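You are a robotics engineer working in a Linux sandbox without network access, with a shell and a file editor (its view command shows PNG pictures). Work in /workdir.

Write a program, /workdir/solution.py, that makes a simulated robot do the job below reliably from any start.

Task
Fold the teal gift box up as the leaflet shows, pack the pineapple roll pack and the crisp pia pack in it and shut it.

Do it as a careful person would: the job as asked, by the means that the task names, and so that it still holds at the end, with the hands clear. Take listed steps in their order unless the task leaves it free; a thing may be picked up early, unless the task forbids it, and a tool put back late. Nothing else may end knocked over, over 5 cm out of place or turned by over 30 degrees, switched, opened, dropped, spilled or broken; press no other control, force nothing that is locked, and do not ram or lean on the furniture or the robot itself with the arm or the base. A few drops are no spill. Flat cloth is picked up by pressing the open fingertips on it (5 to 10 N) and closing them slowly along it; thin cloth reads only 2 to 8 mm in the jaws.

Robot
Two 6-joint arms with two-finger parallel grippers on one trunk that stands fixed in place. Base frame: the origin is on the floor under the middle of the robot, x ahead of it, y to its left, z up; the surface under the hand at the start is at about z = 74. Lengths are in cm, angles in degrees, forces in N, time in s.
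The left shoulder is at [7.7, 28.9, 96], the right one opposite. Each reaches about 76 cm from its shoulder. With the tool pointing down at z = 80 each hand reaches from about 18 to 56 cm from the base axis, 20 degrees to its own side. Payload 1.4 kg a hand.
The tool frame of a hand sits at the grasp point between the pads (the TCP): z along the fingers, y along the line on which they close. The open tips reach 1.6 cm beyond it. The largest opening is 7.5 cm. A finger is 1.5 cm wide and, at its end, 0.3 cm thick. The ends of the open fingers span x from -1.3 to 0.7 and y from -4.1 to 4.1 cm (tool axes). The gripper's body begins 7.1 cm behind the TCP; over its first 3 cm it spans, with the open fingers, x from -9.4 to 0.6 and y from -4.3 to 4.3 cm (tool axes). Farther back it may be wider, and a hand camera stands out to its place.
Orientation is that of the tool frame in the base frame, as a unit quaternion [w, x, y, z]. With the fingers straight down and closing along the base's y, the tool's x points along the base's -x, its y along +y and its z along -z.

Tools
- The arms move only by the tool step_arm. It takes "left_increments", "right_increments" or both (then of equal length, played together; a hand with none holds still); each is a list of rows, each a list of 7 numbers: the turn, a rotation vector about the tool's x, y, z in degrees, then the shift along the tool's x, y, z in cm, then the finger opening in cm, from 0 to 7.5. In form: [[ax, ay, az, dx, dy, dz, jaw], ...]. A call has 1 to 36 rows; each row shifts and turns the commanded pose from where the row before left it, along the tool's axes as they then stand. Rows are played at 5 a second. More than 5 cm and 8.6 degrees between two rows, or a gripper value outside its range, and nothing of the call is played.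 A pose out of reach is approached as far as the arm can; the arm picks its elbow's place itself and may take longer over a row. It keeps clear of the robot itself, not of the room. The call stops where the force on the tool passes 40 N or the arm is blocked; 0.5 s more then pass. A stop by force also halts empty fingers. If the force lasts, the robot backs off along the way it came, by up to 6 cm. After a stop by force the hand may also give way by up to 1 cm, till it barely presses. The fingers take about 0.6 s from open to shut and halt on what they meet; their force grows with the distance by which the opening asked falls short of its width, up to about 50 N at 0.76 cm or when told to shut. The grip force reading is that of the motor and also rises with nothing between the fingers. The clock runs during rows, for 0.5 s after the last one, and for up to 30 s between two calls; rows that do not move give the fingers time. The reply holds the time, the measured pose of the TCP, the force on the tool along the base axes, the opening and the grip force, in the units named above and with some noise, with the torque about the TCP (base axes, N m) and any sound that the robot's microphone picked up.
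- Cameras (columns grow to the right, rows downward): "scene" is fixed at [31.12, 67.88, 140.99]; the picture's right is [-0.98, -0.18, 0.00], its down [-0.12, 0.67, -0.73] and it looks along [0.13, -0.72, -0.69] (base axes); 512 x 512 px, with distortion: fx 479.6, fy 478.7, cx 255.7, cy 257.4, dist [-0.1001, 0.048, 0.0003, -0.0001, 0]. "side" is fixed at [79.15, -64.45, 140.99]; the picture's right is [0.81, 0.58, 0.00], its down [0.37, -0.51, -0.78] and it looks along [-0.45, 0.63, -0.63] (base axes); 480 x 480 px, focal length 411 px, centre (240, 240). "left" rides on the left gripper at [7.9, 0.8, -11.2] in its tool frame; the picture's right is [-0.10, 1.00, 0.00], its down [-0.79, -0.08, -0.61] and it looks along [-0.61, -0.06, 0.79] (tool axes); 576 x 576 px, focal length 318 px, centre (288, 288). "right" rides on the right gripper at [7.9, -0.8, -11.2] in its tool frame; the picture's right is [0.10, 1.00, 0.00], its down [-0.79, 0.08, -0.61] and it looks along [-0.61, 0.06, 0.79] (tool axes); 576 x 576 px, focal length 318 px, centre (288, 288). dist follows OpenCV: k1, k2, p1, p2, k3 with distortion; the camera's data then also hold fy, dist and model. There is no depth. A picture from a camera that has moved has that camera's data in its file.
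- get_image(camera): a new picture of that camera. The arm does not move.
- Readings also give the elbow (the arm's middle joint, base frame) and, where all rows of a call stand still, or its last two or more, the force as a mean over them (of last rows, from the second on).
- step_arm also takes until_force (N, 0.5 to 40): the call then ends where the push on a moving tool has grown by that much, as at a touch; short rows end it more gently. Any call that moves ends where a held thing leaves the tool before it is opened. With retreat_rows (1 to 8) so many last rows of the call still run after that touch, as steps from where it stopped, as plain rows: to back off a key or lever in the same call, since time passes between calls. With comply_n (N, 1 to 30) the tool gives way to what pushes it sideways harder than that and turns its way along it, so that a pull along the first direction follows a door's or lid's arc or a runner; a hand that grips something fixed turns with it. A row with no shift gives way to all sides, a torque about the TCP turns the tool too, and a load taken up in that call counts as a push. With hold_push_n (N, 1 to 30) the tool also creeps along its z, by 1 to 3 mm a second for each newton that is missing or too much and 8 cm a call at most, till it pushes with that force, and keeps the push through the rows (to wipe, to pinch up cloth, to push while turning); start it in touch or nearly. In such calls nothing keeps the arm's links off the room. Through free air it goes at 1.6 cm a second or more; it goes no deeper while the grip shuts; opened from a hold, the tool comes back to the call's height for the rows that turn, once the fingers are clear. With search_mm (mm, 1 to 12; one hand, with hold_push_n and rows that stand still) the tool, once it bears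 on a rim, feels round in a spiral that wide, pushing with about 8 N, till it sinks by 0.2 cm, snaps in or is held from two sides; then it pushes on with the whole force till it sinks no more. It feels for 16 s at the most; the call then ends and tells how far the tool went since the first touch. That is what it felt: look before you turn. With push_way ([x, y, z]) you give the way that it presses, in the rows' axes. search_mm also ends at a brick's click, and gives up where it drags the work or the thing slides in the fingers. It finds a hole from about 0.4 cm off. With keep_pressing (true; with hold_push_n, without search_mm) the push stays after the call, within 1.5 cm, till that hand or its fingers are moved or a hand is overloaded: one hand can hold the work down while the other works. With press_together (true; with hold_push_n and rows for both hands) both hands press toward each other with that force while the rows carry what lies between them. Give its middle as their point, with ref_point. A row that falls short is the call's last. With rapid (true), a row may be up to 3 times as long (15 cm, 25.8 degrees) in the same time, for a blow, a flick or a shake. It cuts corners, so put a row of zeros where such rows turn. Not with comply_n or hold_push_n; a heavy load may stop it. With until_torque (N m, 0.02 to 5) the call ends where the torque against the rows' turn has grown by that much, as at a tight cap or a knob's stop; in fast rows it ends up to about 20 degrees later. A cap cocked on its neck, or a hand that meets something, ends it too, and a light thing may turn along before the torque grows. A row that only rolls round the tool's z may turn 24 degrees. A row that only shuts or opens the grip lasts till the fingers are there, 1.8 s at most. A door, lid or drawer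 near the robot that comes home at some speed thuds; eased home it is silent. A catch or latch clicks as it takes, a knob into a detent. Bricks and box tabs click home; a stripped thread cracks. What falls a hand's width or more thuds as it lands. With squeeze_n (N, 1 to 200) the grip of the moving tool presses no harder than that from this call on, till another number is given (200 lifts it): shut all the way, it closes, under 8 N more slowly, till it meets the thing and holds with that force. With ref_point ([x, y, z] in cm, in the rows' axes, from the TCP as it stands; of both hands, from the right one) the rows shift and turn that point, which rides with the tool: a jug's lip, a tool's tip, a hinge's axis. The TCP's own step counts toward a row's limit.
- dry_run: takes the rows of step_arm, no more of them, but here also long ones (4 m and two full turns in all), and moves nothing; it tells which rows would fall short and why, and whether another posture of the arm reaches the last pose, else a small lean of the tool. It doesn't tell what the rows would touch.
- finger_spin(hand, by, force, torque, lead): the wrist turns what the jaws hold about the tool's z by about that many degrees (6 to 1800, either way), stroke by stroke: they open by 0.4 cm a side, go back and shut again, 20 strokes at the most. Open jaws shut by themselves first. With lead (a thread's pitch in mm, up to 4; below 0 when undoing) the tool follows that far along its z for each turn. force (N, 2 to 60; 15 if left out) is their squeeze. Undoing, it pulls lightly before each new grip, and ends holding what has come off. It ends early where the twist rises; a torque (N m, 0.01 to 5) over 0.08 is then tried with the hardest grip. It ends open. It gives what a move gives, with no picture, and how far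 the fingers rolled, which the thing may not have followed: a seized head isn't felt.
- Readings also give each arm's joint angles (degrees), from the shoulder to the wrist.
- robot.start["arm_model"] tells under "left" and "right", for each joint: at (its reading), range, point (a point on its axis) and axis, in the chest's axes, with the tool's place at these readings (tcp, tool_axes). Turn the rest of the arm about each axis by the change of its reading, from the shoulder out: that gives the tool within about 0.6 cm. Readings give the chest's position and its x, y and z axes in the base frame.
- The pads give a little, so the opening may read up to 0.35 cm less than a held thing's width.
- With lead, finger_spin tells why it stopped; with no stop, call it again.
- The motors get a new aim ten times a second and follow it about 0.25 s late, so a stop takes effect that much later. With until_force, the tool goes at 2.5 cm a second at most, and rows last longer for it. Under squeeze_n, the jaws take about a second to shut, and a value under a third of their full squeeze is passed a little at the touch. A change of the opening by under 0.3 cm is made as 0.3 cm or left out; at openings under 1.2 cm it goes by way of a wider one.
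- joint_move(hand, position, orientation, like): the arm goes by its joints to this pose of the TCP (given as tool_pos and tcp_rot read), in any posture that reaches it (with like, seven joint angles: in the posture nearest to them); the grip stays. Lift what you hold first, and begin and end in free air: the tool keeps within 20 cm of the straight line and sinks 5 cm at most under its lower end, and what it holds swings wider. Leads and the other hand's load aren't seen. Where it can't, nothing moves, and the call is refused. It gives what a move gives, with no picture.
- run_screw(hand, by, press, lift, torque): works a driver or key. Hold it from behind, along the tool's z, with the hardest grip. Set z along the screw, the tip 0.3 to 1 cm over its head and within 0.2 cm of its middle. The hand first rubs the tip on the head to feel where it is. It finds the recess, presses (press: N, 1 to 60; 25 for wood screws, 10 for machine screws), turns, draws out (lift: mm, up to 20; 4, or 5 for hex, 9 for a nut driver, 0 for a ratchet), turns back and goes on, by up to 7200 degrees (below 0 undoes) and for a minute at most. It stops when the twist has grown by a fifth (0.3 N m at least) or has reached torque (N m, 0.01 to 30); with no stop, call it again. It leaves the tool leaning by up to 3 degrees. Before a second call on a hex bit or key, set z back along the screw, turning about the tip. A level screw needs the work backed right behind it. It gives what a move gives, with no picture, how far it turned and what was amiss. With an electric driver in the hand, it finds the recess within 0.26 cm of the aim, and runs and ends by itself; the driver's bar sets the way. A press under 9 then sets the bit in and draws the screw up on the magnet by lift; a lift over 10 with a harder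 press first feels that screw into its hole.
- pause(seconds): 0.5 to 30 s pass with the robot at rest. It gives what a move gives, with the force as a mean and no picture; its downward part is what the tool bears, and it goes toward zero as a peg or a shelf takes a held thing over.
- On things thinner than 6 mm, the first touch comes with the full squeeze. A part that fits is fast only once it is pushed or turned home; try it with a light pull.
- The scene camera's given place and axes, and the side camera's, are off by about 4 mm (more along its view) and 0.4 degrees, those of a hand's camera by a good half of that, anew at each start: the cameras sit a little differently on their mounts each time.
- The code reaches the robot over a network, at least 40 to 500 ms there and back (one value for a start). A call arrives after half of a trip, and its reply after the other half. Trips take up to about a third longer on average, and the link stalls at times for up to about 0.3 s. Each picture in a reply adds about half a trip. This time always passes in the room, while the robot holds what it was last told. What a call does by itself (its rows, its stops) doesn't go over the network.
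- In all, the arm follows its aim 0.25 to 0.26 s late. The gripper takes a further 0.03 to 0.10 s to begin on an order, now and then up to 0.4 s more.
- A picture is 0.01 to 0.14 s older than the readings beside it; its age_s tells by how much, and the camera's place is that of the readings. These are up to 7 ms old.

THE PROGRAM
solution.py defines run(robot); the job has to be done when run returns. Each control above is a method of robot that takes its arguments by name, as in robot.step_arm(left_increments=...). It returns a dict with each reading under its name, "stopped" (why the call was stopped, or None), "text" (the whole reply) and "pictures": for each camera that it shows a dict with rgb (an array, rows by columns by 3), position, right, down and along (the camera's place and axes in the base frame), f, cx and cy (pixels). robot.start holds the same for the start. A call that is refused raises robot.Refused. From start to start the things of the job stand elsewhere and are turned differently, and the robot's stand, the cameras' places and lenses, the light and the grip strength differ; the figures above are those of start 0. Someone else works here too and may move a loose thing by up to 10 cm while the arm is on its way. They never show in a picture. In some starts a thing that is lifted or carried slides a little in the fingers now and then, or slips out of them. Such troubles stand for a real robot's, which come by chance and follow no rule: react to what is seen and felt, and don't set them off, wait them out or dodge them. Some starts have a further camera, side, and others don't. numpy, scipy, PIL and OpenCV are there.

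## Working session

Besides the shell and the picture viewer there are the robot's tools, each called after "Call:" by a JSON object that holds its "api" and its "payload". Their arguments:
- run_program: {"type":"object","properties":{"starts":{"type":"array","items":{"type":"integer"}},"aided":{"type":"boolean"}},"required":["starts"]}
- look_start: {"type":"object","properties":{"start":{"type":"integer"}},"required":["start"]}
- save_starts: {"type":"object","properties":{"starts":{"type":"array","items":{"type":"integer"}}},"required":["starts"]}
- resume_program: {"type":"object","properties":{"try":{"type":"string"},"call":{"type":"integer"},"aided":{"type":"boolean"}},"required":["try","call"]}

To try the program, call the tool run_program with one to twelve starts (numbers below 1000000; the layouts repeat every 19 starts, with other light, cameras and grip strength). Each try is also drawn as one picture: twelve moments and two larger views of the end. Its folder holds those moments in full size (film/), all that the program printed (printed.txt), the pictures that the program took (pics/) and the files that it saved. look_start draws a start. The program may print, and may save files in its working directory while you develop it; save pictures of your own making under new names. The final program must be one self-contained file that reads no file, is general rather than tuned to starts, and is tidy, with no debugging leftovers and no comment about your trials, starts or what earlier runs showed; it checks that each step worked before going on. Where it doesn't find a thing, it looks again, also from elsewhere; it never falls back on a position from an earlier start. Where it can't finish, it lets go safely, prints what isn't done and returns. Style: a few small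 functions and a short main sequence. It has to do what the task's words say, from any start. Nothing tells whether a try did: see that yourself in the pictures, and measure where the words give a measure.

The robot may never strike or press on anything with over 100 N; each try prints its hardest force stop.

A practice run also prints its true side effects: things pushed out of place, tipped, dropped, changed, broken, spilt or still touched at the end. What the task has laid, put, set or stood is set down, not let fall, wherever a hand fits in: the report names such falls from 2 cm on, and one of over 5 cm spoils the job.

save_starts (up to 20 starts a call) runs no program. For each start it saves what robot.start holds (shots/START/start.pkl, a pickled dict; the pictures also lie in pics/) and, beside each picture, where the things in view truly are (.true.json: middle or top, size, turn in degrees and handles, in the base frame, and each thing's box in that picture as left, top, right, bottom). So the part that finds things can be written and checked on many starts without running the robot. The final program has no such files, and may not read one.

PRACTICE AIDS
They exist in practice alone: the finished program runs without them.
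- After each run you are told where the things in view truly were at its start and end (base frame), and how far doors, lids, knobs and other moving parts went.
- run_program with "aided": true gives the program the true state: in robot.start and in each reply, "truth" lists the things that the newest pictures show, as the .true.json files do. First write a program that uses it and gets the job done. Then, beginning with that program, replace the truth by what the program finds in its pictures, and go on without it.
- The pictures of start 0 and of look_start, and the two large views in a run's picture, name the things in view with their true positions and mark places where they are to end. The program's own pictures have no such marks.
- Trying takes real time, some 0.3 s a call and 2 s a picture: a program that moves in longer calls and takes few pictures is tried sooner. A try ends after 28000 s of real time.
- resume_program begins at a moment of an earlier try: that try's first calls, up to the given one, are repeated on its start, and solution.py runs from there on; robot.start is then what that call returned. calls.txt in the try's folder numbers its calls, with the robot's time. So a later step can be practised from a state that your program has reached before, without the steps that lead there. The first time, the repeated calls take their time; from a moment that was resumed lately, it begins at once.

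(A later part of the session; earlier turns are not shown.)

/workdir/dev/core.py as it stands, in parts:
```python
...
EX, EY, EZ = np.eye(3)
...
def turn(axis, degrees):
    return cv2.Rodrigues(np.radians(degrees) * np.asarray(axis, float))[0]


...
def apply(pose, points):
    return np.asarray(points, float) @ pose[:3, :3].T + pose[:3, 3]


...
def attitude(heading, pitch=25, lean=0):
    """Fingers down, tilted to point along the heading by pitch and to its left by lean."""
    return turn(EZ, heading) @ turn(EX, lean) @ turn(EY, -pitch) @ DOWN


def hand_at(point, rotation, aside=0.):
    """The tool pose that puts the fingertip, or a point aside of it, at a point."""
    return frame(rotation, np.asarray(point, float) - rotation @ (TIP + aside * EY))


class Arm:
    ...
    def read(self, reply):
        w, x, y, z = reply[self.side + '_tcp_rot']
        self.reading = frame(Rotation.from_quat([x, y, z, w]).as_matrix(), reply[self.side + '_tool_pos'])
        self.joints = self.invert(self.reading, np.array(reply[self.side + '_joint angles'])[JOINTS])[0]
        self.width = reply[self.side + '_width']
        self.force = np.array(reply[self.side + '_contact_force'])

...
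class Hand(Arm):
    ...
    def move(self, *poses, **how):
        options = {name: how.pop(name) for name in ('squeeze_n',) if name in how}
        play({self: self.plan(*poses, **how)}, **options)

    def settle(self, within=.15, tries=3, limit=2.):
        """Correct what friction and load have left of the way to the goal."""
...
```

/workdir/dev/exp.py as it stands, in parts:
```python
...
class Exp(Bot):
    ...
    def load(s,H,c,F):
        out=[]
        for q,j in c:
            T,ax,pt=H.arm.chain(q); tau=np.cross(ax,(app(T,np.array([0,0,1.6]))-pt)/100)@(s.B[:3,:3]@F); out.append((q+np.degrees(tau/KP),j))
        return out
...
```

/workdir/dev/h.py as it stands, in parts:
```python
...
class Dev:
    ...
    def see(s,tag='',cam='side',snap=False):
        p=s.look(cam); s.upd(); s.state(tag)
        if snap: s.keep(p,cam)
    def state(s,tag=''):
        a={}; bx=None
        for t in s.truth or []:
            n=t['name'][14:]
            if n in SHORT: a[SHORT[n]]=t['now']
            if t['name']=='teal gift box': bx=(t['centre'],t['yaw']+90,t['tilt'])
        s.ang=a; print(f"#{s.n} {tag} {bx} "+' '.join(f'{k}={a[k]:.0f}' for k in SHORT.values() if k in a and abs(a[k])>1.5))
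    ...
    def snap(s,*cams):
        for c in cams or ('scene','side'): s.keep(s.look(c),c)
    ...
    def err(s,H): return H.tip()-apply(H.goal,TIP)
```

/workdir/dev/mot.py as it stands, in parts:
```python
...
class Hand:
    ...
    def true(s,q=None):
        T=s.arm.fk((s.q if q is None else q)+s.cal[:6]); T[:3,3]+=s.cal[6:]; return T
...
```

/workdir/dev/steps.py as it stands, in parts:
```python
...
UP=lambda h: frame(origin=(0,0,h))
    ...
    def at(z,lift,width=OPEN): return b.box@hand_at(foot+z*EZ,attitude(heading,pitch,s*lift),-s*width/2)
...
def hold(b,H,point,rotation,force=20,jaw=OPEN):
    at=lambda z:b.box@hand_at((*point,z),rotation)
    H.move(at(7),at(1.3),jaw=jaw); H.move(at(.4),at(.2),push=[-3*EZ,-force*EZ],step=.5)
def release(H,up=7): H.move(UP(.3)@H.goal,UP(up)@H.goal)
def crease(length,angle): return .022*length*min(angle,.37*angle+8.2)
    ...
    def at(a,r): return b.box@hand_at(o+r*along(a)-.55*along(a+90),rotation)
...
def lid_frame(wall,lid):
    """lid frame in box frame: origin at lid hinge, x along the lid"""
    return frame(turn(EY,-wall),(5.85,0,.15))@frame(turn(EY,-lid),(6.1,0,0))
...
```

```bash
cd /workdir; wc -l dev/*.py; cat dev/core.py
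```

```text
   20 dev/base0.py
  201 dev/core.py
   92 dev/exp.py
   53 dev/h.py
   29 dev/kin0.py
   78 dev/mot.py
   25 dev/rect.py
   17 dev/show.py
   60 dev/steps.py
   19 dev/t1.py
   11 dev/t2.py
   11 dev/t3.py
   31 dev/t4.py
   29 dev/t5.py
   13 dev/t6.py
   12 dev/t7.py
   61 dev/vis0.py
  762 total
import cv2
import numpy as np
from scipy.spatial.transform import Rotation

TABLE = 74.0
JOINTS = [0, 1, 3, 4, 5, 6]
STICTION = np.array([.42, .95, .88, .9, .7, .75])
SAG = np.array([0, -.15, -.17, 0, 0, 0])
STIFFNESS = np.array([75, 75, 75, 11, 10, 10.])
DOWN = np.diag([-1., 1, -1])
TIP = np.array([.6, 0, 1.3])
OPEN = 7.5
EX, EY, EZ = np.eye(3)


class Trouble(Exception):
    """A step cannot be carried on."""


def turn(axis, degrees):
    return cv2.Rodrigues(np.radians(degrees) * np.asarray(axis, float))[0]


def turn_vector(rotation):
    return np.degrees(Rotation.from_matrix(rotation).as_rotvec())


def frame(rotation=np.eye(3), origin=(0, 0, 0)):
    pose = np.eye(4)
    pose[:3, :3], pose[:3, 3] = rotation, origin
    return pose


def apply(pose, points):
    return np.asarray(points, float) @ pose[:3, :3].T + pose[:3, 3]


def gap(a, b):
    """Distance and angle between two poses."""
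    cosine = (np.trace(a[:3, :3].T @ b[:3, :3]) - 1) / 2
    return np.linalg.norm(a[:3, 3] - b[:3, 3]), np.degrees(np.arccos(np.clip(cosine, -1, 1)))


def blend(a, b, share):
    twist = turn_vector(a[:3, :3].T @ b[:3, :3])
    return frame(a[:3, :3] @ turn(twist, share), a[:3, 3] + share * (b[:3, 3] - a[:3, 3]))


def attitude(heading, pitch=25, lean=0):
    """Fingers down, tilted to point along the heading by pitch and to its left by lean."""
    return turn(EZ, heading) @ turn(EX, lean) @ turn(EY, -pitch) @ DOWN


def hand_at(point, rotation, aside=0.):
    """The tool pose that puts the fingertip, or a point aside of it, at a point."""
    return frame(rotation, np.asarray(point, float) - rotation @ (TIP + aside * EY))


class Arm:
    """Kinematics of one arm, its calibration and what it was last told."""

    def __init__(self, start, side, model):
        chest = np.array(start['chest position'])
        self.side = side
        self.zero = np.array(model['at'])[JOINTS]
        self.low, self.high = np.array(model['range'], float)[JOINTS].T
        self.low[2] = 22
        self.pivots = np.array(model['point'])[JOINTS] + chest
        axes = np.array(model['axis'])[JOINTS]
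        self.axes = axes / np.linalg.norm(axes, axis=1)[:, None]
        self.home = frame(Rotation.from_matrix(np.array(model['tool_axes']).T).as_matrix(), model['tcp'] + chest)
        self.error = np.zeros(9)
        self.jaw = OPEN
        self.read(start)
        self.rebase()

    def chain(self, joints):
        link, axes, pivots = np.eye(4), [], []
        for axis, pivot, angle in zip(self.axes, self.pivots, joints - self.zero):
            axes.append(link[:3, :3] @ axis)
            pivots.append(apply(link, pivot))
            rotation = turn(axis, angle)
            link = link @ frame(rotation, pivot - rotation @ pivot)
        return link @ self.home, np.array(axes), np.array(pivots)

    def invert(self, pose, joints):
        for _ in range(40):
            now, axes, pivots = self.chain(joints)
            miss = np.r_[pose[:3, 3] - now[:3, 3], 15 * np.radians(turn_vector(pose[:3, :3] @ now[:3, :3].T))]
            if np.linalg.norm(miss) < .01:
                break
            slope = np.r_[np.cross(axes, now[:3, 3] - pivots).T, 15 * axes.T]
            change = np.degrees(np.linalg.solve(slope.T @ slope + .3 * np.eye(6), slope.T @ miss))
            joints = np.clip(joints + change * min(1, 25 / np.abs(change).max()), self.low, self.high)
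        return joints, np.linalg.norm(miss)

    def true_pose(self, joints=None, error=None):
        error = self.error if error is None else error
        return frame(origin=error[6:9]) @ self.chain((self.joints if joints is None else joints) + error[:6])[0]

    def solve(self, pose, near):
        joints, miss = self.invert(frame(origin=-self.error[6:9]) @ pose, near + self.error[:6])
        if miss > .3:
            raise Trouble(f'the {self.side} hand cannot reach {np.round(pose[:3, 3])}')
        return joints - self.error[:6]

    def read(self, reply):
        w, x, y, z = reply[self.side + '_tcp_rot']
        self.reading = frame(Rotation.from_quat([x, y, z, w]).as_matrix(), reply[self.side + '_tool_pos'])
        self.joints = self.invert(self.reading, np.array(reply[self.side + '_joint angles'])[JOINTS])[0]
        self.width = reply[self.side + '_width']
        self.force = np.array(reply[self.side + '_contact_force'])

    def rebase(self):
        """Carry on from where the arm stands."""
        self.sent, self.aim, self.goal = self.reading, self.joints, self.true_pose()
        self.drag, self.trim, self.push = np.zeros(6), np.zeros(6), np.zeros(3)

    def order(self):
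        """The pose to command so that the soft joints come to their aim against friction and load."""
        pose, axes, pivots = self.chain(self.aim)
        torque = np.cross(axes, (apply(pose, TIP) - pivots) / 100) @ self.push
        return self.chain(self.aim + self.drag + self.trim + SAG + np.degrees(torque / STIFFNESS))[0]

    def rows(self):
        """Rows from the last commanded pose to the present order."""
        start, end = self.sent, self.order()
        distance, angle = gap(start, end)
        count = int(max(distance / 4.8, angle / 8.3)) + 1
        twist, shift = turn_vector(start[:3, :3].T @ end[:3, :3]) / count, (end[:3, 3] - start[:3, 3]) / count
        self.sent = end
        return [[*twist.tolist(), *(shift @ start[:3, :3] @ turn(twist, i)).tolist(), float(self.jaw)]
                for i in range(count)]

    def tip(self, aside=0.):
        return apply(self.true_pose(), TIP + aside * EY)


class Hand(Arm):
    """An arm that moves."""

    def __init__(self, robot, side, model=None):
        super().__init__(robot.start, side, model or robot.start['arm_model'][side])
        self.robot, self.heard = robot, ''
        self.sign = 1 if side == 'left' else -1

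    def plan(self, *poses, jaw=None, push=(0, 0, 0), step=3., swing=7., rest=1):
        """Rows through the poses; push is the force to exert, one for all poses or one for each."""
        pushes = np.broadcast_to(np.asarray(push, float), (len(poses), 3))
        way, aim, goal, force = [], self.aim, self.goal, self.push
        for pose, wanted in zip(poses, pushes):
            distance, angle = gap(goal, pose)
            count = int(max(distance / step, angle / swing, np.linalg.norm(wanted - force) / 9)) + 1
            for share in np.arange(1, count + 1) / count:
                aim = self.solve(blend(goal, pose, share), aim)
                way.append((aim, force + share * (wanted - force)))
            goal, force = pose, wanted
        self.goal, self.jaw, rows = goal, self.jaw if jaw is None else jaw, []
        for aim, self.push in way:
            self.drag = np.clip(self.drag + 10 * (aim - self.aim), -STICTION, STICTION)
            self.aim, self.trim = aim, self.trim * .7
            rows += self.rows()
        return rows + rest * self.rows()

    def move(self, *poses, **how):
        options = {name: how.pop(name) for name in ('squeeze_n',) if name in how}
        play({self: self.plan(*poses, **how)}, **options)

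    def settle(self, within=.15, tries=3, limit=2.):
        """Correct what friction and load have left of the way to the goal."""
        for _ in range(tries):
            if np.linalg.norm(self.tip() - apply(self.goal, TIP)) < within:
                break
            miss = self.aim - self.joints
            off = np.abs(miss) > [.08, .1, .1, .2, .2, .3]
            onward = miss * self.drag > .5 * np.abs(miss) * STICTION
            self.trim = np.clip(self.trim + off * miss * np.where(onward, 1, .4), -limit * 20 / STIFFNESS ** .6, limit * 20 / STIFFNESS ** .6)
            self.drag = np.where(off, np.sign(miss) * STICTION, self.drag)
            play({self: self.rows() + self.rows()})

    def grip(self, jaw, squeeze=200, rest=4):
        self.jaw = jaw
        play({self: self.rows() + (rest - 1) * self.rows()}, squeeze_n=squeeze)


def play(plans, **options):
    """Play the rows of one hand or of both together."""
    length = max(map(len, plans.values()))
    plans = {hand: rows + (length - len(rows)) * [[0.] * 6 + [float(hand.jaw)]] for hand, rows in plans.items()}
    robot = next(iter(plans)).robot
    for first in range(0, length, 36):
        reply = robot.step_arm(**{hand.side + '_increments': rows[first:first + 36] for hand, rows in plans.items()},
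                               **options)
        held_up = reply['stopped'] or 'short' in reply['text']
        for hand in plans:
            hand.read(reply)
            hand.heard += reply['text']
            if held_up:
                hand.rebase()
        if held_up:
            raise Trouble(f"an arm was held up: {reply['stopped'] or reply['text']}")
```

```bash
cd /workdir; cat dev/h.py; cat dev/steps.py; cat solution.py; cat dev/show.py
```

```text
import sys,glob,copy,pickle,os; sys.path.insert(0,'/workdir/dev')
from core import *
np.set_printoptions(precision=2,suppress=True,linewidth=200)
CAL0={'left':[-0.95,-0.21,1.9,-7.2,-2.07,-0.49,-2.21,-0.16,0.4],'right':[-0.45,-0.13,0.87,1.48,-0.58,2.97,0.82,-0.31,-0.23]}
SHORT={'front wall':'F','back wall':'B','left front ear':'LFe','right front ear':'RFe','left back ear':'LBe','right back ear':'RBe','left outer wall':'LO','left wall top':'LT','left inner wall':'LI','right outer wall':'RO','right wall top':'RT','right inner wall':'RI','lid':'lid','left lid wing':'LW','right lid wing':'RW','tuck flap':'tk'}
KEYS=('sent','aim','goal','drag','trim','push','jaw','error')
class Spy:
    def __init__(s,robot,dev): s._r=robot; s._d=dev; s.start=robot.start; s.Refused=robot.Refused
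    def __getattr__(s,n):
        f=getattr(s._r,n)
        def g(**k):
            r=f(**k); s._d.after(n,k,r); return r
        return g
class Dev:
    def __init__(s,robot,start=0,parent=None):
        s.robot=Spy(robot,s); m=pickle.load(open(f'/workdir/shots/{start}/start.pkl','rb'))['arm_model']
        s.L,s.R=(Hand(s.robot,h,m[h]) for h in('left','right')); s.hands=[s.L,s.R]; s.states={}; s.n=0; s.npic=0; s.truth=robot.start.get('truth'); s.ang={}
        s.out=open('log.txt','a'); s.clock=robot.start['clock']; s.box=None
        for H in s.hands: H.error=np.array(CAL0[H.side]); H.rebase()
        if parent:
            st=pickle.load(open(glob.glob(f'/workdir/runs/{parent}*/state.pkl')[0],'rb')); k=min(st,key=lambda k:abs(k-s.clock)); print('resume',k,s.clock)
            for H in s.hands: H.__dict__.update(copy.deepcopy(st[k][H.side]))
            s.box=st[k]['box']; s.n=st[k]['n']; s.states={a:v for a,v in st.items() if a<=k}
        else: s.upd()
    def after(s,n,k,r):
        s.n+=1
        if r.get('truth') is not None: s.truth=r['truth']
        if n=='step_arm':
            s.clock=r['clock']; s.states[s.clock]={H.side:copy.deepcopy({k:getattr(H,k) for k in KEYS}) for H in s.hands}; s.states[s.clock].update(box=s.box,n=s.n)
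            pickle.dump(s.states,open('state.pkl','wb'))
            snd=[l for l in r['text'].split('\n') if 'sound' in l or 'click' in l or 'heard' in l]
            if snd: print(s.n,snd)
            print(s.n,r['clock'],[(h,r[h+'_contact_force'],r[h+'_width']) for h in('left','right') if h+'_increments' in k],file=s.out,flush=True)
    def upd(s):
        for t in s.truth or []:
            if t['name']=='teal gift box': s.box=frame(turn(EZ,t['yaw']+90),[*t['centre'][:2],74])
    def look(s,cam): return s.robot.get_image(camera=cam)['pictures'][cam]
    def see(s,tag='',cam='side',snap=False):
        p=s.look(cam); s.upd(); s.state(tag)
        if snap: s.keep(p,cam)
    def state(s,tag=''):
        a={}; bx=None
        for t in s.truth or []:
            n=t['name'][14:]
            if n in SHORT: a[SHORT[n]]=t['now']
            if t['name']=='teal gift box': bx=(t['centre'],t['yaw']+90,t['tilt'])
        s.ang=a; print(f"#{s.n} {tag} {bx} "+' '.join(f'{k}={a[k]:.0f}' for k in SHORT.values() if k in a and abs(a[k])>1.5))
    def keep(s,p,c):
        s.npic+=1; pickle.dump((p,s.box,{H.side:(H.true_pose(),H.reading,H.jaw) for H in s.hands},s.truth),open(f'snap{s.npic:02d}_{c}.pkl','wb'))
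    def snap(s,*cams):
        for c in cams or ('scene','side'): s.keep(s.look(c),c)
    def where(s,H,aside=0): return apply(np.linalg.inv(s.box),H.tip(aside))
    def err(s,H): return H.tip()-apply(H.goal,TIP)
from core import *
UP=lambda h: frame(origin=(0,0,h))
def rest_pose(H): return frame(attitude(-H.sign*20,10),(30,H.sign*30,TABLE+21))
def withdraw(H):
    H.move(UP(max(TABLE+16-H.goal[2,3],0))@H.goal, rest_pose(H), step=4)
def shift_blank(b,goal):
    def peg(H,box,y,z): return hand_at(apply(box,(12.3+.4*(y-9),H.sign*y,z)),attitude(-H.sign*90,30,H.sign*40))
    play({H:H.plan(peg(H,b.box,11,7),peg(H,b.box,11,1.2),jaw=0) for H in b.hands})
    play({H:H.plan(peg(H,b.box,11,.1),step=.5,push=-3*EZ) for H in b.hands})
    print([b.err(H) for H in b.hands])
    d,a=gap(b.box,goal); n=int(max(d/1.,a/3))+2
    play({H:H.plan(peg(H,b.box,8.7,.1),*[peg(H,blend(b.box,goal,s),8.7,.1) for s in np.arange(1,n+1)/n],push=-3*EZ) for H in b.hands})
    print([b.err(H) for H in b.hands])
    for H in b.hands: H.settle(.3,2)
    print([b.err(H) for H in b.hands])
    play({H:H.plan(peg(H,goal,10.5,.3),peg(H,goal,10.5,7)) for H in b.hands})
def pry(b,H,edge,out,heading,pitch=15,top=30):
    out=np.array([*out,0.]); s=np.sign(turn(EZ,heading)@EY@out); foot=np.array([*edge,.3])+out*(.7-OPEN)
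    def at(z,lift,width=OPEN): return b.box@hand_at(foot+z*EZ,attitude(heading,pitch,s*lift),-s*width/2)
    H.move(at(6,-1.5),at(1.2,-1.5),jaw=OPEN,squeeze_n=200); H.settle()
    H.move(at(.1,-1.5),at(0,-1.5),push=[-3*EZ,-25*EZ],step=.5); e=b.err(H)
    H.move(at(0,1.5,6.8),push=-25*EZ,jaw=0,swing=.5,squeeze_n=4); w=H.width
    H.move(at(0,top,6.7),push=-25*EZ,swing=3,squeeze_n=5); b.state('pry err %s w %.2f %.2f'%(e,w,H.width))
    H.move(at(.2,top,6.6),at(2,top),at(8,top/2),jaw=OPEN,squeeze_n=200)
def hold(b,H,point,rotation,force=20,jaw=OPEN):
    at=lambda z:b.box@hand_at((*point,z),rotation)
    H.move(at(7),at(1.3),jaw=jaw); H.move(at(.4),at(.2),push=[-3*EZ,-force*EZ],step=.5)
def release(H,up=7): H.move(UP(.3)@H.goal,UP(up)@H.goal)
def crease(length,angle): return .022*length*min(angle,.37*angle+8.2)
def sweep(b,H,hinge,out,width,length,rotation,end,r=None,pre=11):
    """hinge on the table"""
    r=r or width-1.2; out=np.array([*out,0.]); o=np.array([*hinge,.15]); Rb=b.box[:3,:3]
    def along(a): return np.cos(np.radians(a))*out+np.sin(np.radians(a))*EZ
    def at(a,r): return b.box@hand_at(o+r*along(a)-.55*along(a+90),rotation)
    low=lambda r,z:b.box@hand_at(o+r*out+(z-.15)*EZ,rotation)
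    H.move(low(width+1.2,7),low(width+1.2,1.2),jaw=0); H.move(low(width+1,.3),step=.5); H.settle()
    H.move(low(r,.3),step=.5); b.state('under %s'%b.err(H))
    A=np.linspace(15,end,15)
    H.move(*[at(a,r) for a in A],push=[Rb@along(a+90)*crease(length,a)/r for a in A]); b.state('swept %s'%b.err(H))
    H.settle(); b.state('settled %s'%b.err(H))
    return at
def lid_frame(wall,lid):
    """lid frame in box frame: origin at lid hinge, x along the lid"""
    return frame(turn(EY,-wall),(5.85,0,.15))@frame(turn(EY,-lid),(6.1,0,0))
def back_wall(b):
    L,R=b.hands
    def at(w,d,y,pitch,lean=55,off=.55): return b.box@hand_at(apply(lid_frame(w,0),(d,y,-off)),attitude(0,pitch,-lean))
    def force(w,d,side=0): return b.box[:3,:3]@(turn(EY,-w)@EZ*(crease(16,w)+9*np.cos(np.radians(w)))/(6.1+d)-side*EY)
    hold(b,R,(-1.3,-4.5),attitude(80,42)); b.see('held')
    L.move(UP(7)@at(0,4.3,13.2,10,55,-.15),UP(1)@at(0,4.3,13.2,10,55,-.15),jaw=0); L.move(at(0,4.3,13,10,55,-.25),step=.5); L.settle()
    L.move(at(0,4.3,11,10,55,-.25),at(0,4.3,9.8,10,55,-1),at(0,4,8.5,10,55,-.7),at(0,3.7,7.4,10,55,-.3),push=-2*EY,step=.5); b.state('under %s'%b.err(L))
    way=[(8,3.6,6.8,10),(14,3.5,6,8),(22,3.3,5.5,6),(32,3,5,4),(42,2.6,5,2),(55,2.2,5,0),(70,1.8,5,0),(80,1.6,5,0),(90,1.6,5,0)]
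    for part in (way[:3],way[3:6],way[6:]):
        L.move(*[at(w,d,y,p) for w,d,y,p in part],push=[force(w,d,2*(w<45)) for w,d,y,p in part],step=1); b.state('%s %s'%(part[-1][0],b.err(L)))
        b.snap('side')
    L.move(at(70,1.6,5,0),at(50,1.6,5,0)); b.state('back')
    release(R); hold(b,R,(0,-18),attitude(90,30),25); b.see('held')
    W=np.linspace(60,143,10)
    L.move(*[at(w,1.6,4,0,50) for w in W],push=[force(w,1.6) for w in W]); b.state('143 %s'%b.err(L)); L.settle(); b.state('settled %s'%b.err(L)); b.snap('side')
    L.move(*[at(w,1.6,4,0,50) for w in (125,105,85,70)]); b.see('done',snap=True)
import sys; sys.path.insert(0,'/workdir/dev')
from h import *; from steps import *
def run(robot):
    b=Dev(robot,parent='029'); L,R=b.hands; b.see()
    back_wall(b)
import sys,glob,cv2,pickle,numpy as np
sys.path.insert(0,'/workdir/dev')
from vis0 import *
# usage: show.py RUN [idx...]  -> /tmp/a.png
run=glob.glob(f'/workdir/runs/{int(sys.argv[1]):03d}_*')[0]; fs=sorted(glob.glob(run+'/snap*.pkl')); idx=[int(a) for a in sys.argv[2:]]
ims=[];S=460
for f in fs:
    n=int(f.split('snap')[1][:2])
    if idx and n not in idx: continue
    p,B,H=pickle.load(open(f,'rb'))[:3]; im=p['rgb'][...,::-1]
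    if 'scene' in f or 'side' in f:
        Q=app(np.linalg.inv(campose(p))@B,np.array([2,0,7.])); c=pix(p,Q); r=21*p['f']/Q[2]; k=S/(2*r)
        im=cv2.warpAffine(im,np.array([[k,0,S/2-k*c[0]],[0,k,S/2-k*c[1]]]),(S,S),flags=cv2.INTER_CUBIC)
    else: im=cv2.resize(cv2.rotate(im[:460,58:518].copy(),cv2.ROTATE_180),(S,S))
    im=(255*(im/255)**.7).astype(np.uint8); cv2.putText(im,f.split('snap')[1][:-4],(5,18),0,.55,(0,255,255),2); ims.append(im)
w=min(4,len(ims)); ims+=[0*ims[0]]*(-len(ims)%w)
cv2.imwrite('/tmp/a.png',np.vstack([np.hstack(ims[i:i+w]) for i in range(0,len(ims),w)]))
```

View /workdir/start0/pics/000_scene.png

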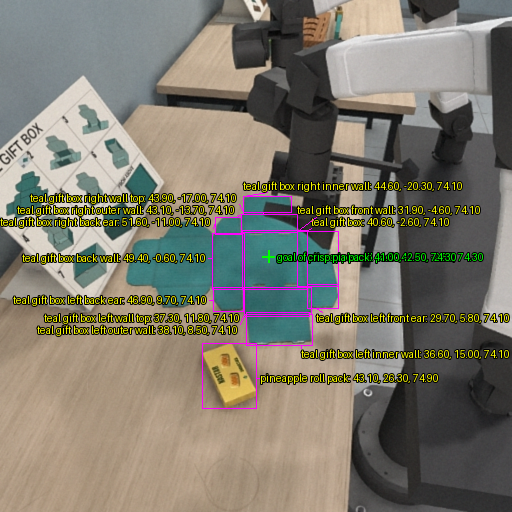

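```bash
cd /workdir; python3 dev/show.py 31; cat runs/031*/printed.txt | cut -c1-250 | head -30; cat dev/vis0.py; python3 - <<'E'
import json
t=json.load(open('/workdir/shots/0/pics/000_scene.true.json')) if False else None
import glob
f=glob.glob('/workdir/shots/0/pics/*side*.true.json')[0]
d=json.load(open(f))
for t in (d if isinstance(d,list) else d['things']): print(json.dumps(t)[:420])
E
```

```text
resume 34.7 34.7
#19  ([31.8, 0.4, 74.2], 0.0, 0) LW=13
#22 held ([31.8, 0.4, 74.1], 0.0, 0) LW=13
#28 under [-0.26  0.33 -0.43] ([31.8, 0.4, 74.1], 0.0, 0) LW=49
#29 22 [ 0.42  1.27 -1.15] ([32.0, 0.3, 74.1], -1.0, 0) B=14 lid=2 LW=52
#31 55 [ 1.75  1.67 -0.68] ([32.1, 0.3, 74.1], -2.0, 0) B=42 lid=5 LW=48
#33 90 [ 2.2   1.82 -0.23] ([32.1, 0.3, 74.1], -2.0, 0) B=72 LW=32
#35 back ([32.1, 0.3, 74.1], -2.0, 0) B=47 lid=3 LW=46
#39 held ([27.2, -4.1, 75.2], 5.0, 5) B=19 RT=4 LW=32
Traceback (most recent call last):
  File "solution.py", line 5, in run
    back_wall(b)
    ~~~~~~~~~^^^
  File "/workdir/dev/steps.py", line 59, in back_wall
    L.move(*[at(w,1.6,4,0,50) for w in W],push=[force(w,1.6) for w in W]); b.state('143 %s'%b.err(L)); L.settle(); b.state('settled %s'%b.err(L)); b.snap('side')
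    ~~~~~~^^^^^^^^^^^^^^^^^^^^^^^^^^^^^^^^^^^^^^^^^^^^^^^^^^^^^^^^^^^^^^^
  File "/workdir/dev/core.py", line 167, in move
    play({self: self.plan(*poses, **how)}, **options)
    ~~~~^^^^^^^^^^^^^^^^^^^^^^^^^^^^^^^^^^^^^^^^^^^^^
  File "/workdir/dev/core.py", line 201, in play
    raise Trouble(f"an arm was held up: {reply['stopped'] or reply['text']}")
core.Trouble: an arm was held up: stopped in row 10 (right hand): the force on the tool passed its limit at 42 N (the readings are from after the stop); the commanded pose is now the measured one
import numpy as np, cv2
from scipy.spatial.transform import Rotation as Rot
from scipy.ndimage import map_coordinates
HALF=[(-10.85,0),(-10.95,.5),(-11.3,.9),(-11.85,1.0),(-11.85,8.0),(-11.65,8.05),(-11.55,10.7),(-10.0,13.4),(-6.2,13.4),(-6.15,13.4),
 (-5.85,13.5),(-5.85,14.35),(-5.4,14.4),(-5.25,20.9),(5.25,20.9),(5.4,14.4),(5.85,14.35),(5.85,13.5),(6.15,13.4),(6.2,13.4),(10.0,13.4),(11.55,10.7),(11.65,8.05),(11.95,7.3),
 (12.6,8.8),(13.5,10.0),(15.0,11.3),(16.8,12.35),(20.6,12.35),(22.7,7.25),(23.4,7.2),(23.45,6.7),(26.8,6.7),(27.9,6.4),(28.55,5.6),(28.8,4.7),(28.8,0)]
def outline(half=HALF):
    return np.array(list(half)+[(x,-y) for x,y in half[-2:0:-1]],float)
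def samples(poly,step=.5,minlen=.9):
    P=[];N=[];I=[]
    for i,(a,b) in enumerate(zip(poly,np.roll(poly,-1,0))):
        L=np.linalg.norm(b-a)
        if L<minlen: continue
        t=(b-a)/L
        for s in np.linspace(.35,L-.35,max(1,int(L/step))) if L>1.2 else [L/2]:
            P.append(a+t*s);N.append([-t[1],t[0]]);I.append(i)
    return np.array(P),np.array(N),np.array(I)
def campose(c):
    T=np.eye(4); U,_,V=np.linalg.svd(np.array([c['right'],c['down'],c['along']]).T); T[:3,:3]=U@V; T[:3,3]=c['position']; return T
def pix(c,Q):
    z=np.maximum(Q[...,2],1e-3); x=Q[...,0]/z; y=Q[...,1]/z
    if 'dist' in c:
        k1,k2,p1,p2,k3=c['dist']; r2=np.minimum(x*x+y*y,1); k=1+k1*r2+k2*r2**2+k3*r2**3
        x,y=x*k+2*p1*x*y+p2*(r2+2*x*x), y*k+p1*(r2+2*y*y)+2*p2*x*y
    return np.stack([c['f']*x+c['cx']-.5,c.get('fy',c['f'])*y+c['cy']-.5],-1)
def app(T,P): return P@T[:3,:3].T+T[:3,3]
def expm(v):
    T=np.eye(4); T[:3,:3]=Rot.from_rotvec(v[:3]).as_matrix(); T[:3,3]=v[3:]; return T
def feats(c):
    im=cv2.GaussianBlur(c['rgb'].astype(np.float32),(0,0),.6)
    s=im.sum(2)+15
    return (im[...,1]+im[...,2]-2*im[...,0])/s, s/3
def edges(c,F,uv,n,reach):
    ts=np.arange(-reach-3,reach+3.01,.5)
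    q=uv[:,None]+n[:,None]*ts[None,:,None]
    teal=map_coordinates(F[0],[q[...,1],q[...,0]],order=1,cval=np.nan)
    br=map_coordinates(F[1],[q[...,1],q[...,0]],order=1,cval=np.nan)
    off=np.full(len(uv),np.nan)
    for i in range(len(uv)):
        t=teal[i]; ok=(t[:-12]>.2)&(t[12:]<-.04)&(br[i,12:]>br[i,:-12]*.9)
        if not ok.any(): continue
        g=np.where(ok,t[:-12]-t[12:]-0.002*np.abs(ts[6:-6]),-1); k=np.nanargmax(g)
        seg=t[k:k+13]; mid=seg[0]*.45+seg[-1]*.55; j=np.argmax(seg<mid)
        off[i]=ts[k+j-1]+.5*(seg[j-1]-mid)/(seg[j-1]-seg[j])
    return off
def fit(c,T,P3,N3,sched=(40,25,15,8,4,3,3),sig=(.05,1.5)):
    """T: box->camera"""
    F=feats(c); T0=T.copy(); x=np.zeros(6)
    for reach in sched:
        T=T0@expm(x); uv=pix(c,app(T,P3)); t=pix(c,app(T,P3+.01*np.cross([0,0,1],N3)))-uv; n=np.c_[t[:,1],-t[:,0]]; n/=np.linalg.norm(n,axis=1)[:,None]
        n*=np.sign((n*(pix(c,app(T,P3+.01*N3))-uv)).sum(1))[:,None]
        off=edges(c,F,uv,n,reach); ok=np.isfinite(off); tgt=uv+n*np.nan_to_num(off)[:,None]
        if ok.sum()<10: return None,0,None,None
        for it in range(4):
            res=lambda x:((pix(c,app(T0@expm(x),P3))-tgt)*n).sum(1)[ok]
            r=res(x); J=np.array([(res(x+1e-5*e)-r)/1e-5 for e in np.eye(6)]).T
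            w=1/(1+(r/(reach/4))**2)/(reach/4)**2; Pr=np.diag([1/sig[0]**2]*3+[1/sig[1]**2]*3)
            x=x-np.linalg.solve(J.T@(w[:,None]*J)+Pr,J.T@(w*r)+Pr@x)
    T=T0@expm(x); full=np.full(len(P3),np.nan); full[ok]=-res(x)
    sc=np.abs(((pix(c,app(T,P3+.01*N3))-pix(c,app(T,P3)))*n).sum(1))*100
    return T,ok.sum(),full,sc
{"name": "teal gift box", "centre": [40.6, -2.6, 74.1], "size": [16.6, 11.8, 0.3], "yaw": -77.0, "tilt": 0, "foot_top_z": [74.0, 74.3], "box": [225, 240, 296, 297]}
{"name": "pineapple roll pack", "centre": [43.1, 26.3, 74.9], "size": [10.0, 5.2, 1.8], "yaw": -55.0, "tilt": 0, "foot_top_z": [74.0, 75.8], "box": [314, 199, 339, 225]}
{"name": "teal gift box inside", "top": [41.0, -2.5, 74.3], "size": [12.2, 9.1], "yaw": -77.0}
{"name": "crisp pia pack", "centre": [38.5, -33.0, 74.9], "size": [10.0, 5.2, 1.8], "yaw": 35.0, "tilt": 0, "foot_top_z": [74.0, 75.8], "box": [137, 332, 193, 360]}
{"name": "teal gift box right front ear", "centre": [34.4, -14.9, 74.1], "handles": [[35.2, -16.9, 74.1]], "moves": "turns", "axis": [-0.98, -0.22, 0.0], "pivot": [33.6, -12.4, 74.1], "now": -0.0, "shut_open": [90.0, 0.0], "box": [197, 274, 224, 297]}
{"name": "teal gift box left front ear", "centre": [29.7, 5.8, 74.1], "handles": [[29.6, 7.9, 74.1]], "moves": "turns", "axis": [0.98, 0.22, 0.0], "pivot": [30.0, 3.2, 74.1], "now": -0.0, "shut_open": [90.0, 0.0], "box": [230, 225, 257, 241]}
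{"name": "teal gift box left wall top", "centre": [37.3, 11.8, 74.1], "moves": "turns", "axis": [0.98, 0.22, 0.0], "pivot": [37.4, 11.4, 74.1], "now": 0.0, "shut_open": [90.0, 0.0], "box": [261, 226, 302, 237]}
{"name": "teal gift box right outer wall", "centre": [43.1, -13.7, 74.1], "moves": "turns", "axis": [-0.98, -0.22, 0.0], "pivot": [42.5, -10.7, 74.1], "now": -0.0, "shut_open": [90.0, 0.0], "box": [212, 282, 273, 318]}
{"name": "teal gift box left outer wall", "centre": [38.1, 8.5, 74.1], "moves": "turns", "axis": [0.98, 0.22, 0.0], "pivot": [38.8, 5.5, 74.1], "now": -0.0, "shut_open": [90.0, 0.0], "box": [252, 227, 303, 252]}
{"name": "teal gift box left inner wall", "centre": [36.6, 15.0, 74.1], "handles": [[36.1, 17.2, 74.1]], "moves": "turns", "axis": [0.98, 0.22, 0.0], "pivot": [37.3, 12.1, 74.1], "now": 0.0, "shut_open": [90.0, 0.0], "box": [262, 215, 307, 236]}
{"name": "teal gift box right wall top", "centre": [43.9, -17.0, 74.1], "moves": "turns", "axis": [-0.98, -0.22, 0.0], "pivot": [43.8, -16.7, 74.1], "now": 0.0, "shut_open": [90.0, 0.0], "box": [213, 301, 262, 318]}
{"name": "teal gift box right inner wall", "centre": [44.6, -20.3, 74.1], "handles": [[45.1, -22.5, 74.1]], "moves": "turns", "axis": [-0.98, -0.22, 0.0], "pivot": [44.0, -17.4, 74.1], "now": 0.0, "shut_open": [90.0, 0.0], "box": [201, 303, 261, 340]}
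{"name": "teal gift box front wall", "centre": [31.9, -4.6, 74.1], "moves": "turns", "axis": [-0.22, 0.98, 0.0], "pivot": [34.9, -3.9, 74.1], "now": 0.0, "shut_open": [90.0, 0.0], "box": [201, 235, 251, 282]}
{"name": "teal gift box right back ear", "centre": [51.6, -11.0, 74.1], "handles": [[51.7, -13.1, 74.1]], "moves": "turns", "axis": [-0.98, -0.22, 0.0], "pivot": [51.2, -8.4, 74.1], "now": 0.0, "shut_open": [90.0, 0.0], "box": [267, 297, 299, 320]}
{"name": "teal gift box left back ear", "centre": [46.9, 9.7, 74.1], "handles": [[46.0, 11.6, 74.1]], "moves": "turns", "axis": [0.98, 0.22, 0.0], "pivot": [47.6, 7.2, 74.1], "now": 0.0, "shut_open": [90.0, 0.0], "box": [296, 241, 320, 259]}
{"name": "teal gift box back wall", "centre": [49.4, -0.6, 74.1], "moves": "turns", "axis": [0.22, -0.98, 0.0], "pivot": [46.4, -1.3, 74.1], "now": -0.0, "shut_open": [90.0, 0.0], "box": [274, 253, 319, 305]}
```

View /tmp/a.png

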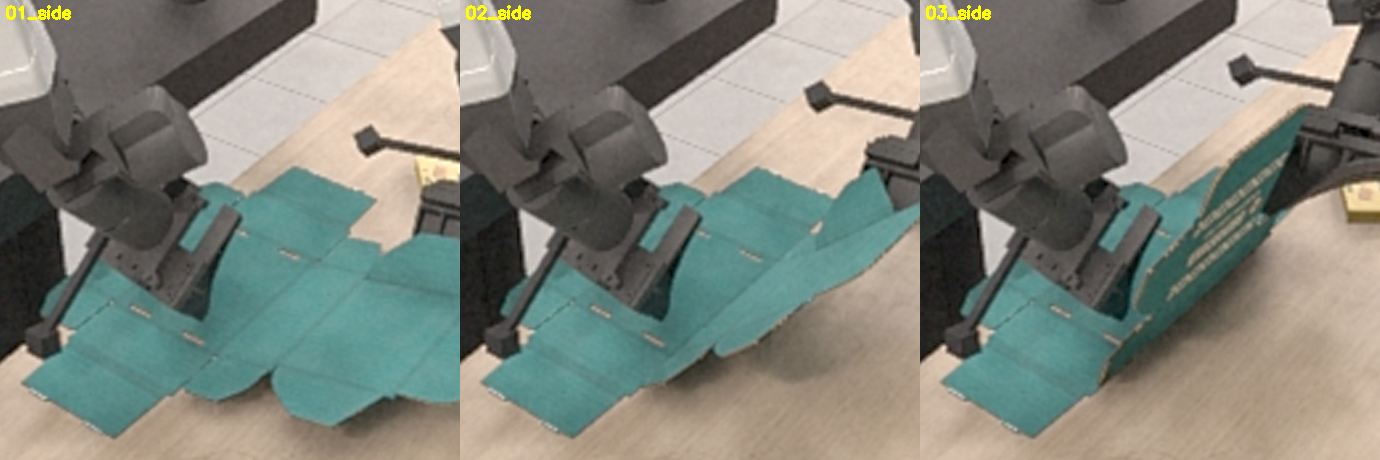

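```bash
cd /workdir; python3 - <<'E'
s=open('dev/steps.py').read()
s=s[:s.index('def back_wall')]
s+='''def back_at(b,w,d,y,pitch=0,lean=55,off=.55): return b.box@hand_at(apply(lid_frame(w,0),(d,y,-off)),attitude(0,pitch,-lean))
def back_force(b,w,d,side=0): return b.box[:3,:3]@(turn(EY,-w)@EZ*(crease(16,w)+9*np.cos(np.radians(w)))/(6.1+d)-side*EY)
def back_wall1(b):
    L,R=b.hands; at=lambda *a:back_at(b,*a)
    hold(b,R,(-1.5,-4.5),attitude(80,42)); b.see('held')
    L.move(UP(7)@at(0,4.3,13.2,10,55,-.15),UP(1)@at(0,4.3,13.2,10,55,-.15),jaw=0); L.move(at(0,4.3,13,10,55,-.25),step=.5); L.settle()
    L.move(at(0,4.3,11,10,55,-.25),at(0,4.3,9.8,10,55,-1),at(0,4,8.5,10,55,-.7),at(0,3.7,7.4,10,55,-.3),push=-2*EY,step=.5); b.state('under %s'%b.err(L))
    way=[(8,3.6,6.8,10),(14,3.5,6.4,8),(22,3.3,6,6),(32,3,5.5,4),(42,2.6,5,2),(55,2,5,0),(70,1.4,5,0),(82,.8,5,0),(95,.2,5,0)]
    for part in (way[:3],way[3:6],way[6:]):
        L.move(*[at(w,d,y,p) for w,d,y,p in part],push=[back_force(b,w,d,2) for w,d,y,p in part],step=1); b.state('%s %s'%(part[-1][0],b.err(L)))
    L.settle(.4); b.state('settled %s %s'%(b.err(L),L.trim)); b.snap('side')
    L.move(at(80,.5,5),at(60,.5,5),at(45,.5,5,0,55,2)); b.see('back',snap=True)
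    release(R)
def back_wall2(b):
    L,R=b.hands; at=lambda *a:back_at(b,*a)
    hold(b,R,(0,-17.5),attitude(90,30),20); b.see('held')
    W=np.linspace(60,143,10)
    L.move(*[at(w,-1,5.5,0,52) for w in W],push=[back_force(b,w,-1) for w in W]); b.state('143 %s'%b.err(L)); L.settle(.2); b.state('settled %s %s'%(b.err(L),L.trim)); b.snap('side')
    L.move(*[at(w,-1,5.5,0,52) for w in (125,105,85,70)],at(65,-1,5.5,0,52,2)); b.see('done',snap=True)
'''
open('dev/steps.py','w').write(s)
E
cat > solution.py <<'E'
import sys; sys.path.insert(0,'/workdir/dev')
from h import *; from steps import *
def run(robot):
    b=Dev(robot,parent='029'); L,R=b.hands; b.see()
    back_wall1(b); back_wall2(b)
E
```

```text
(no output)
```

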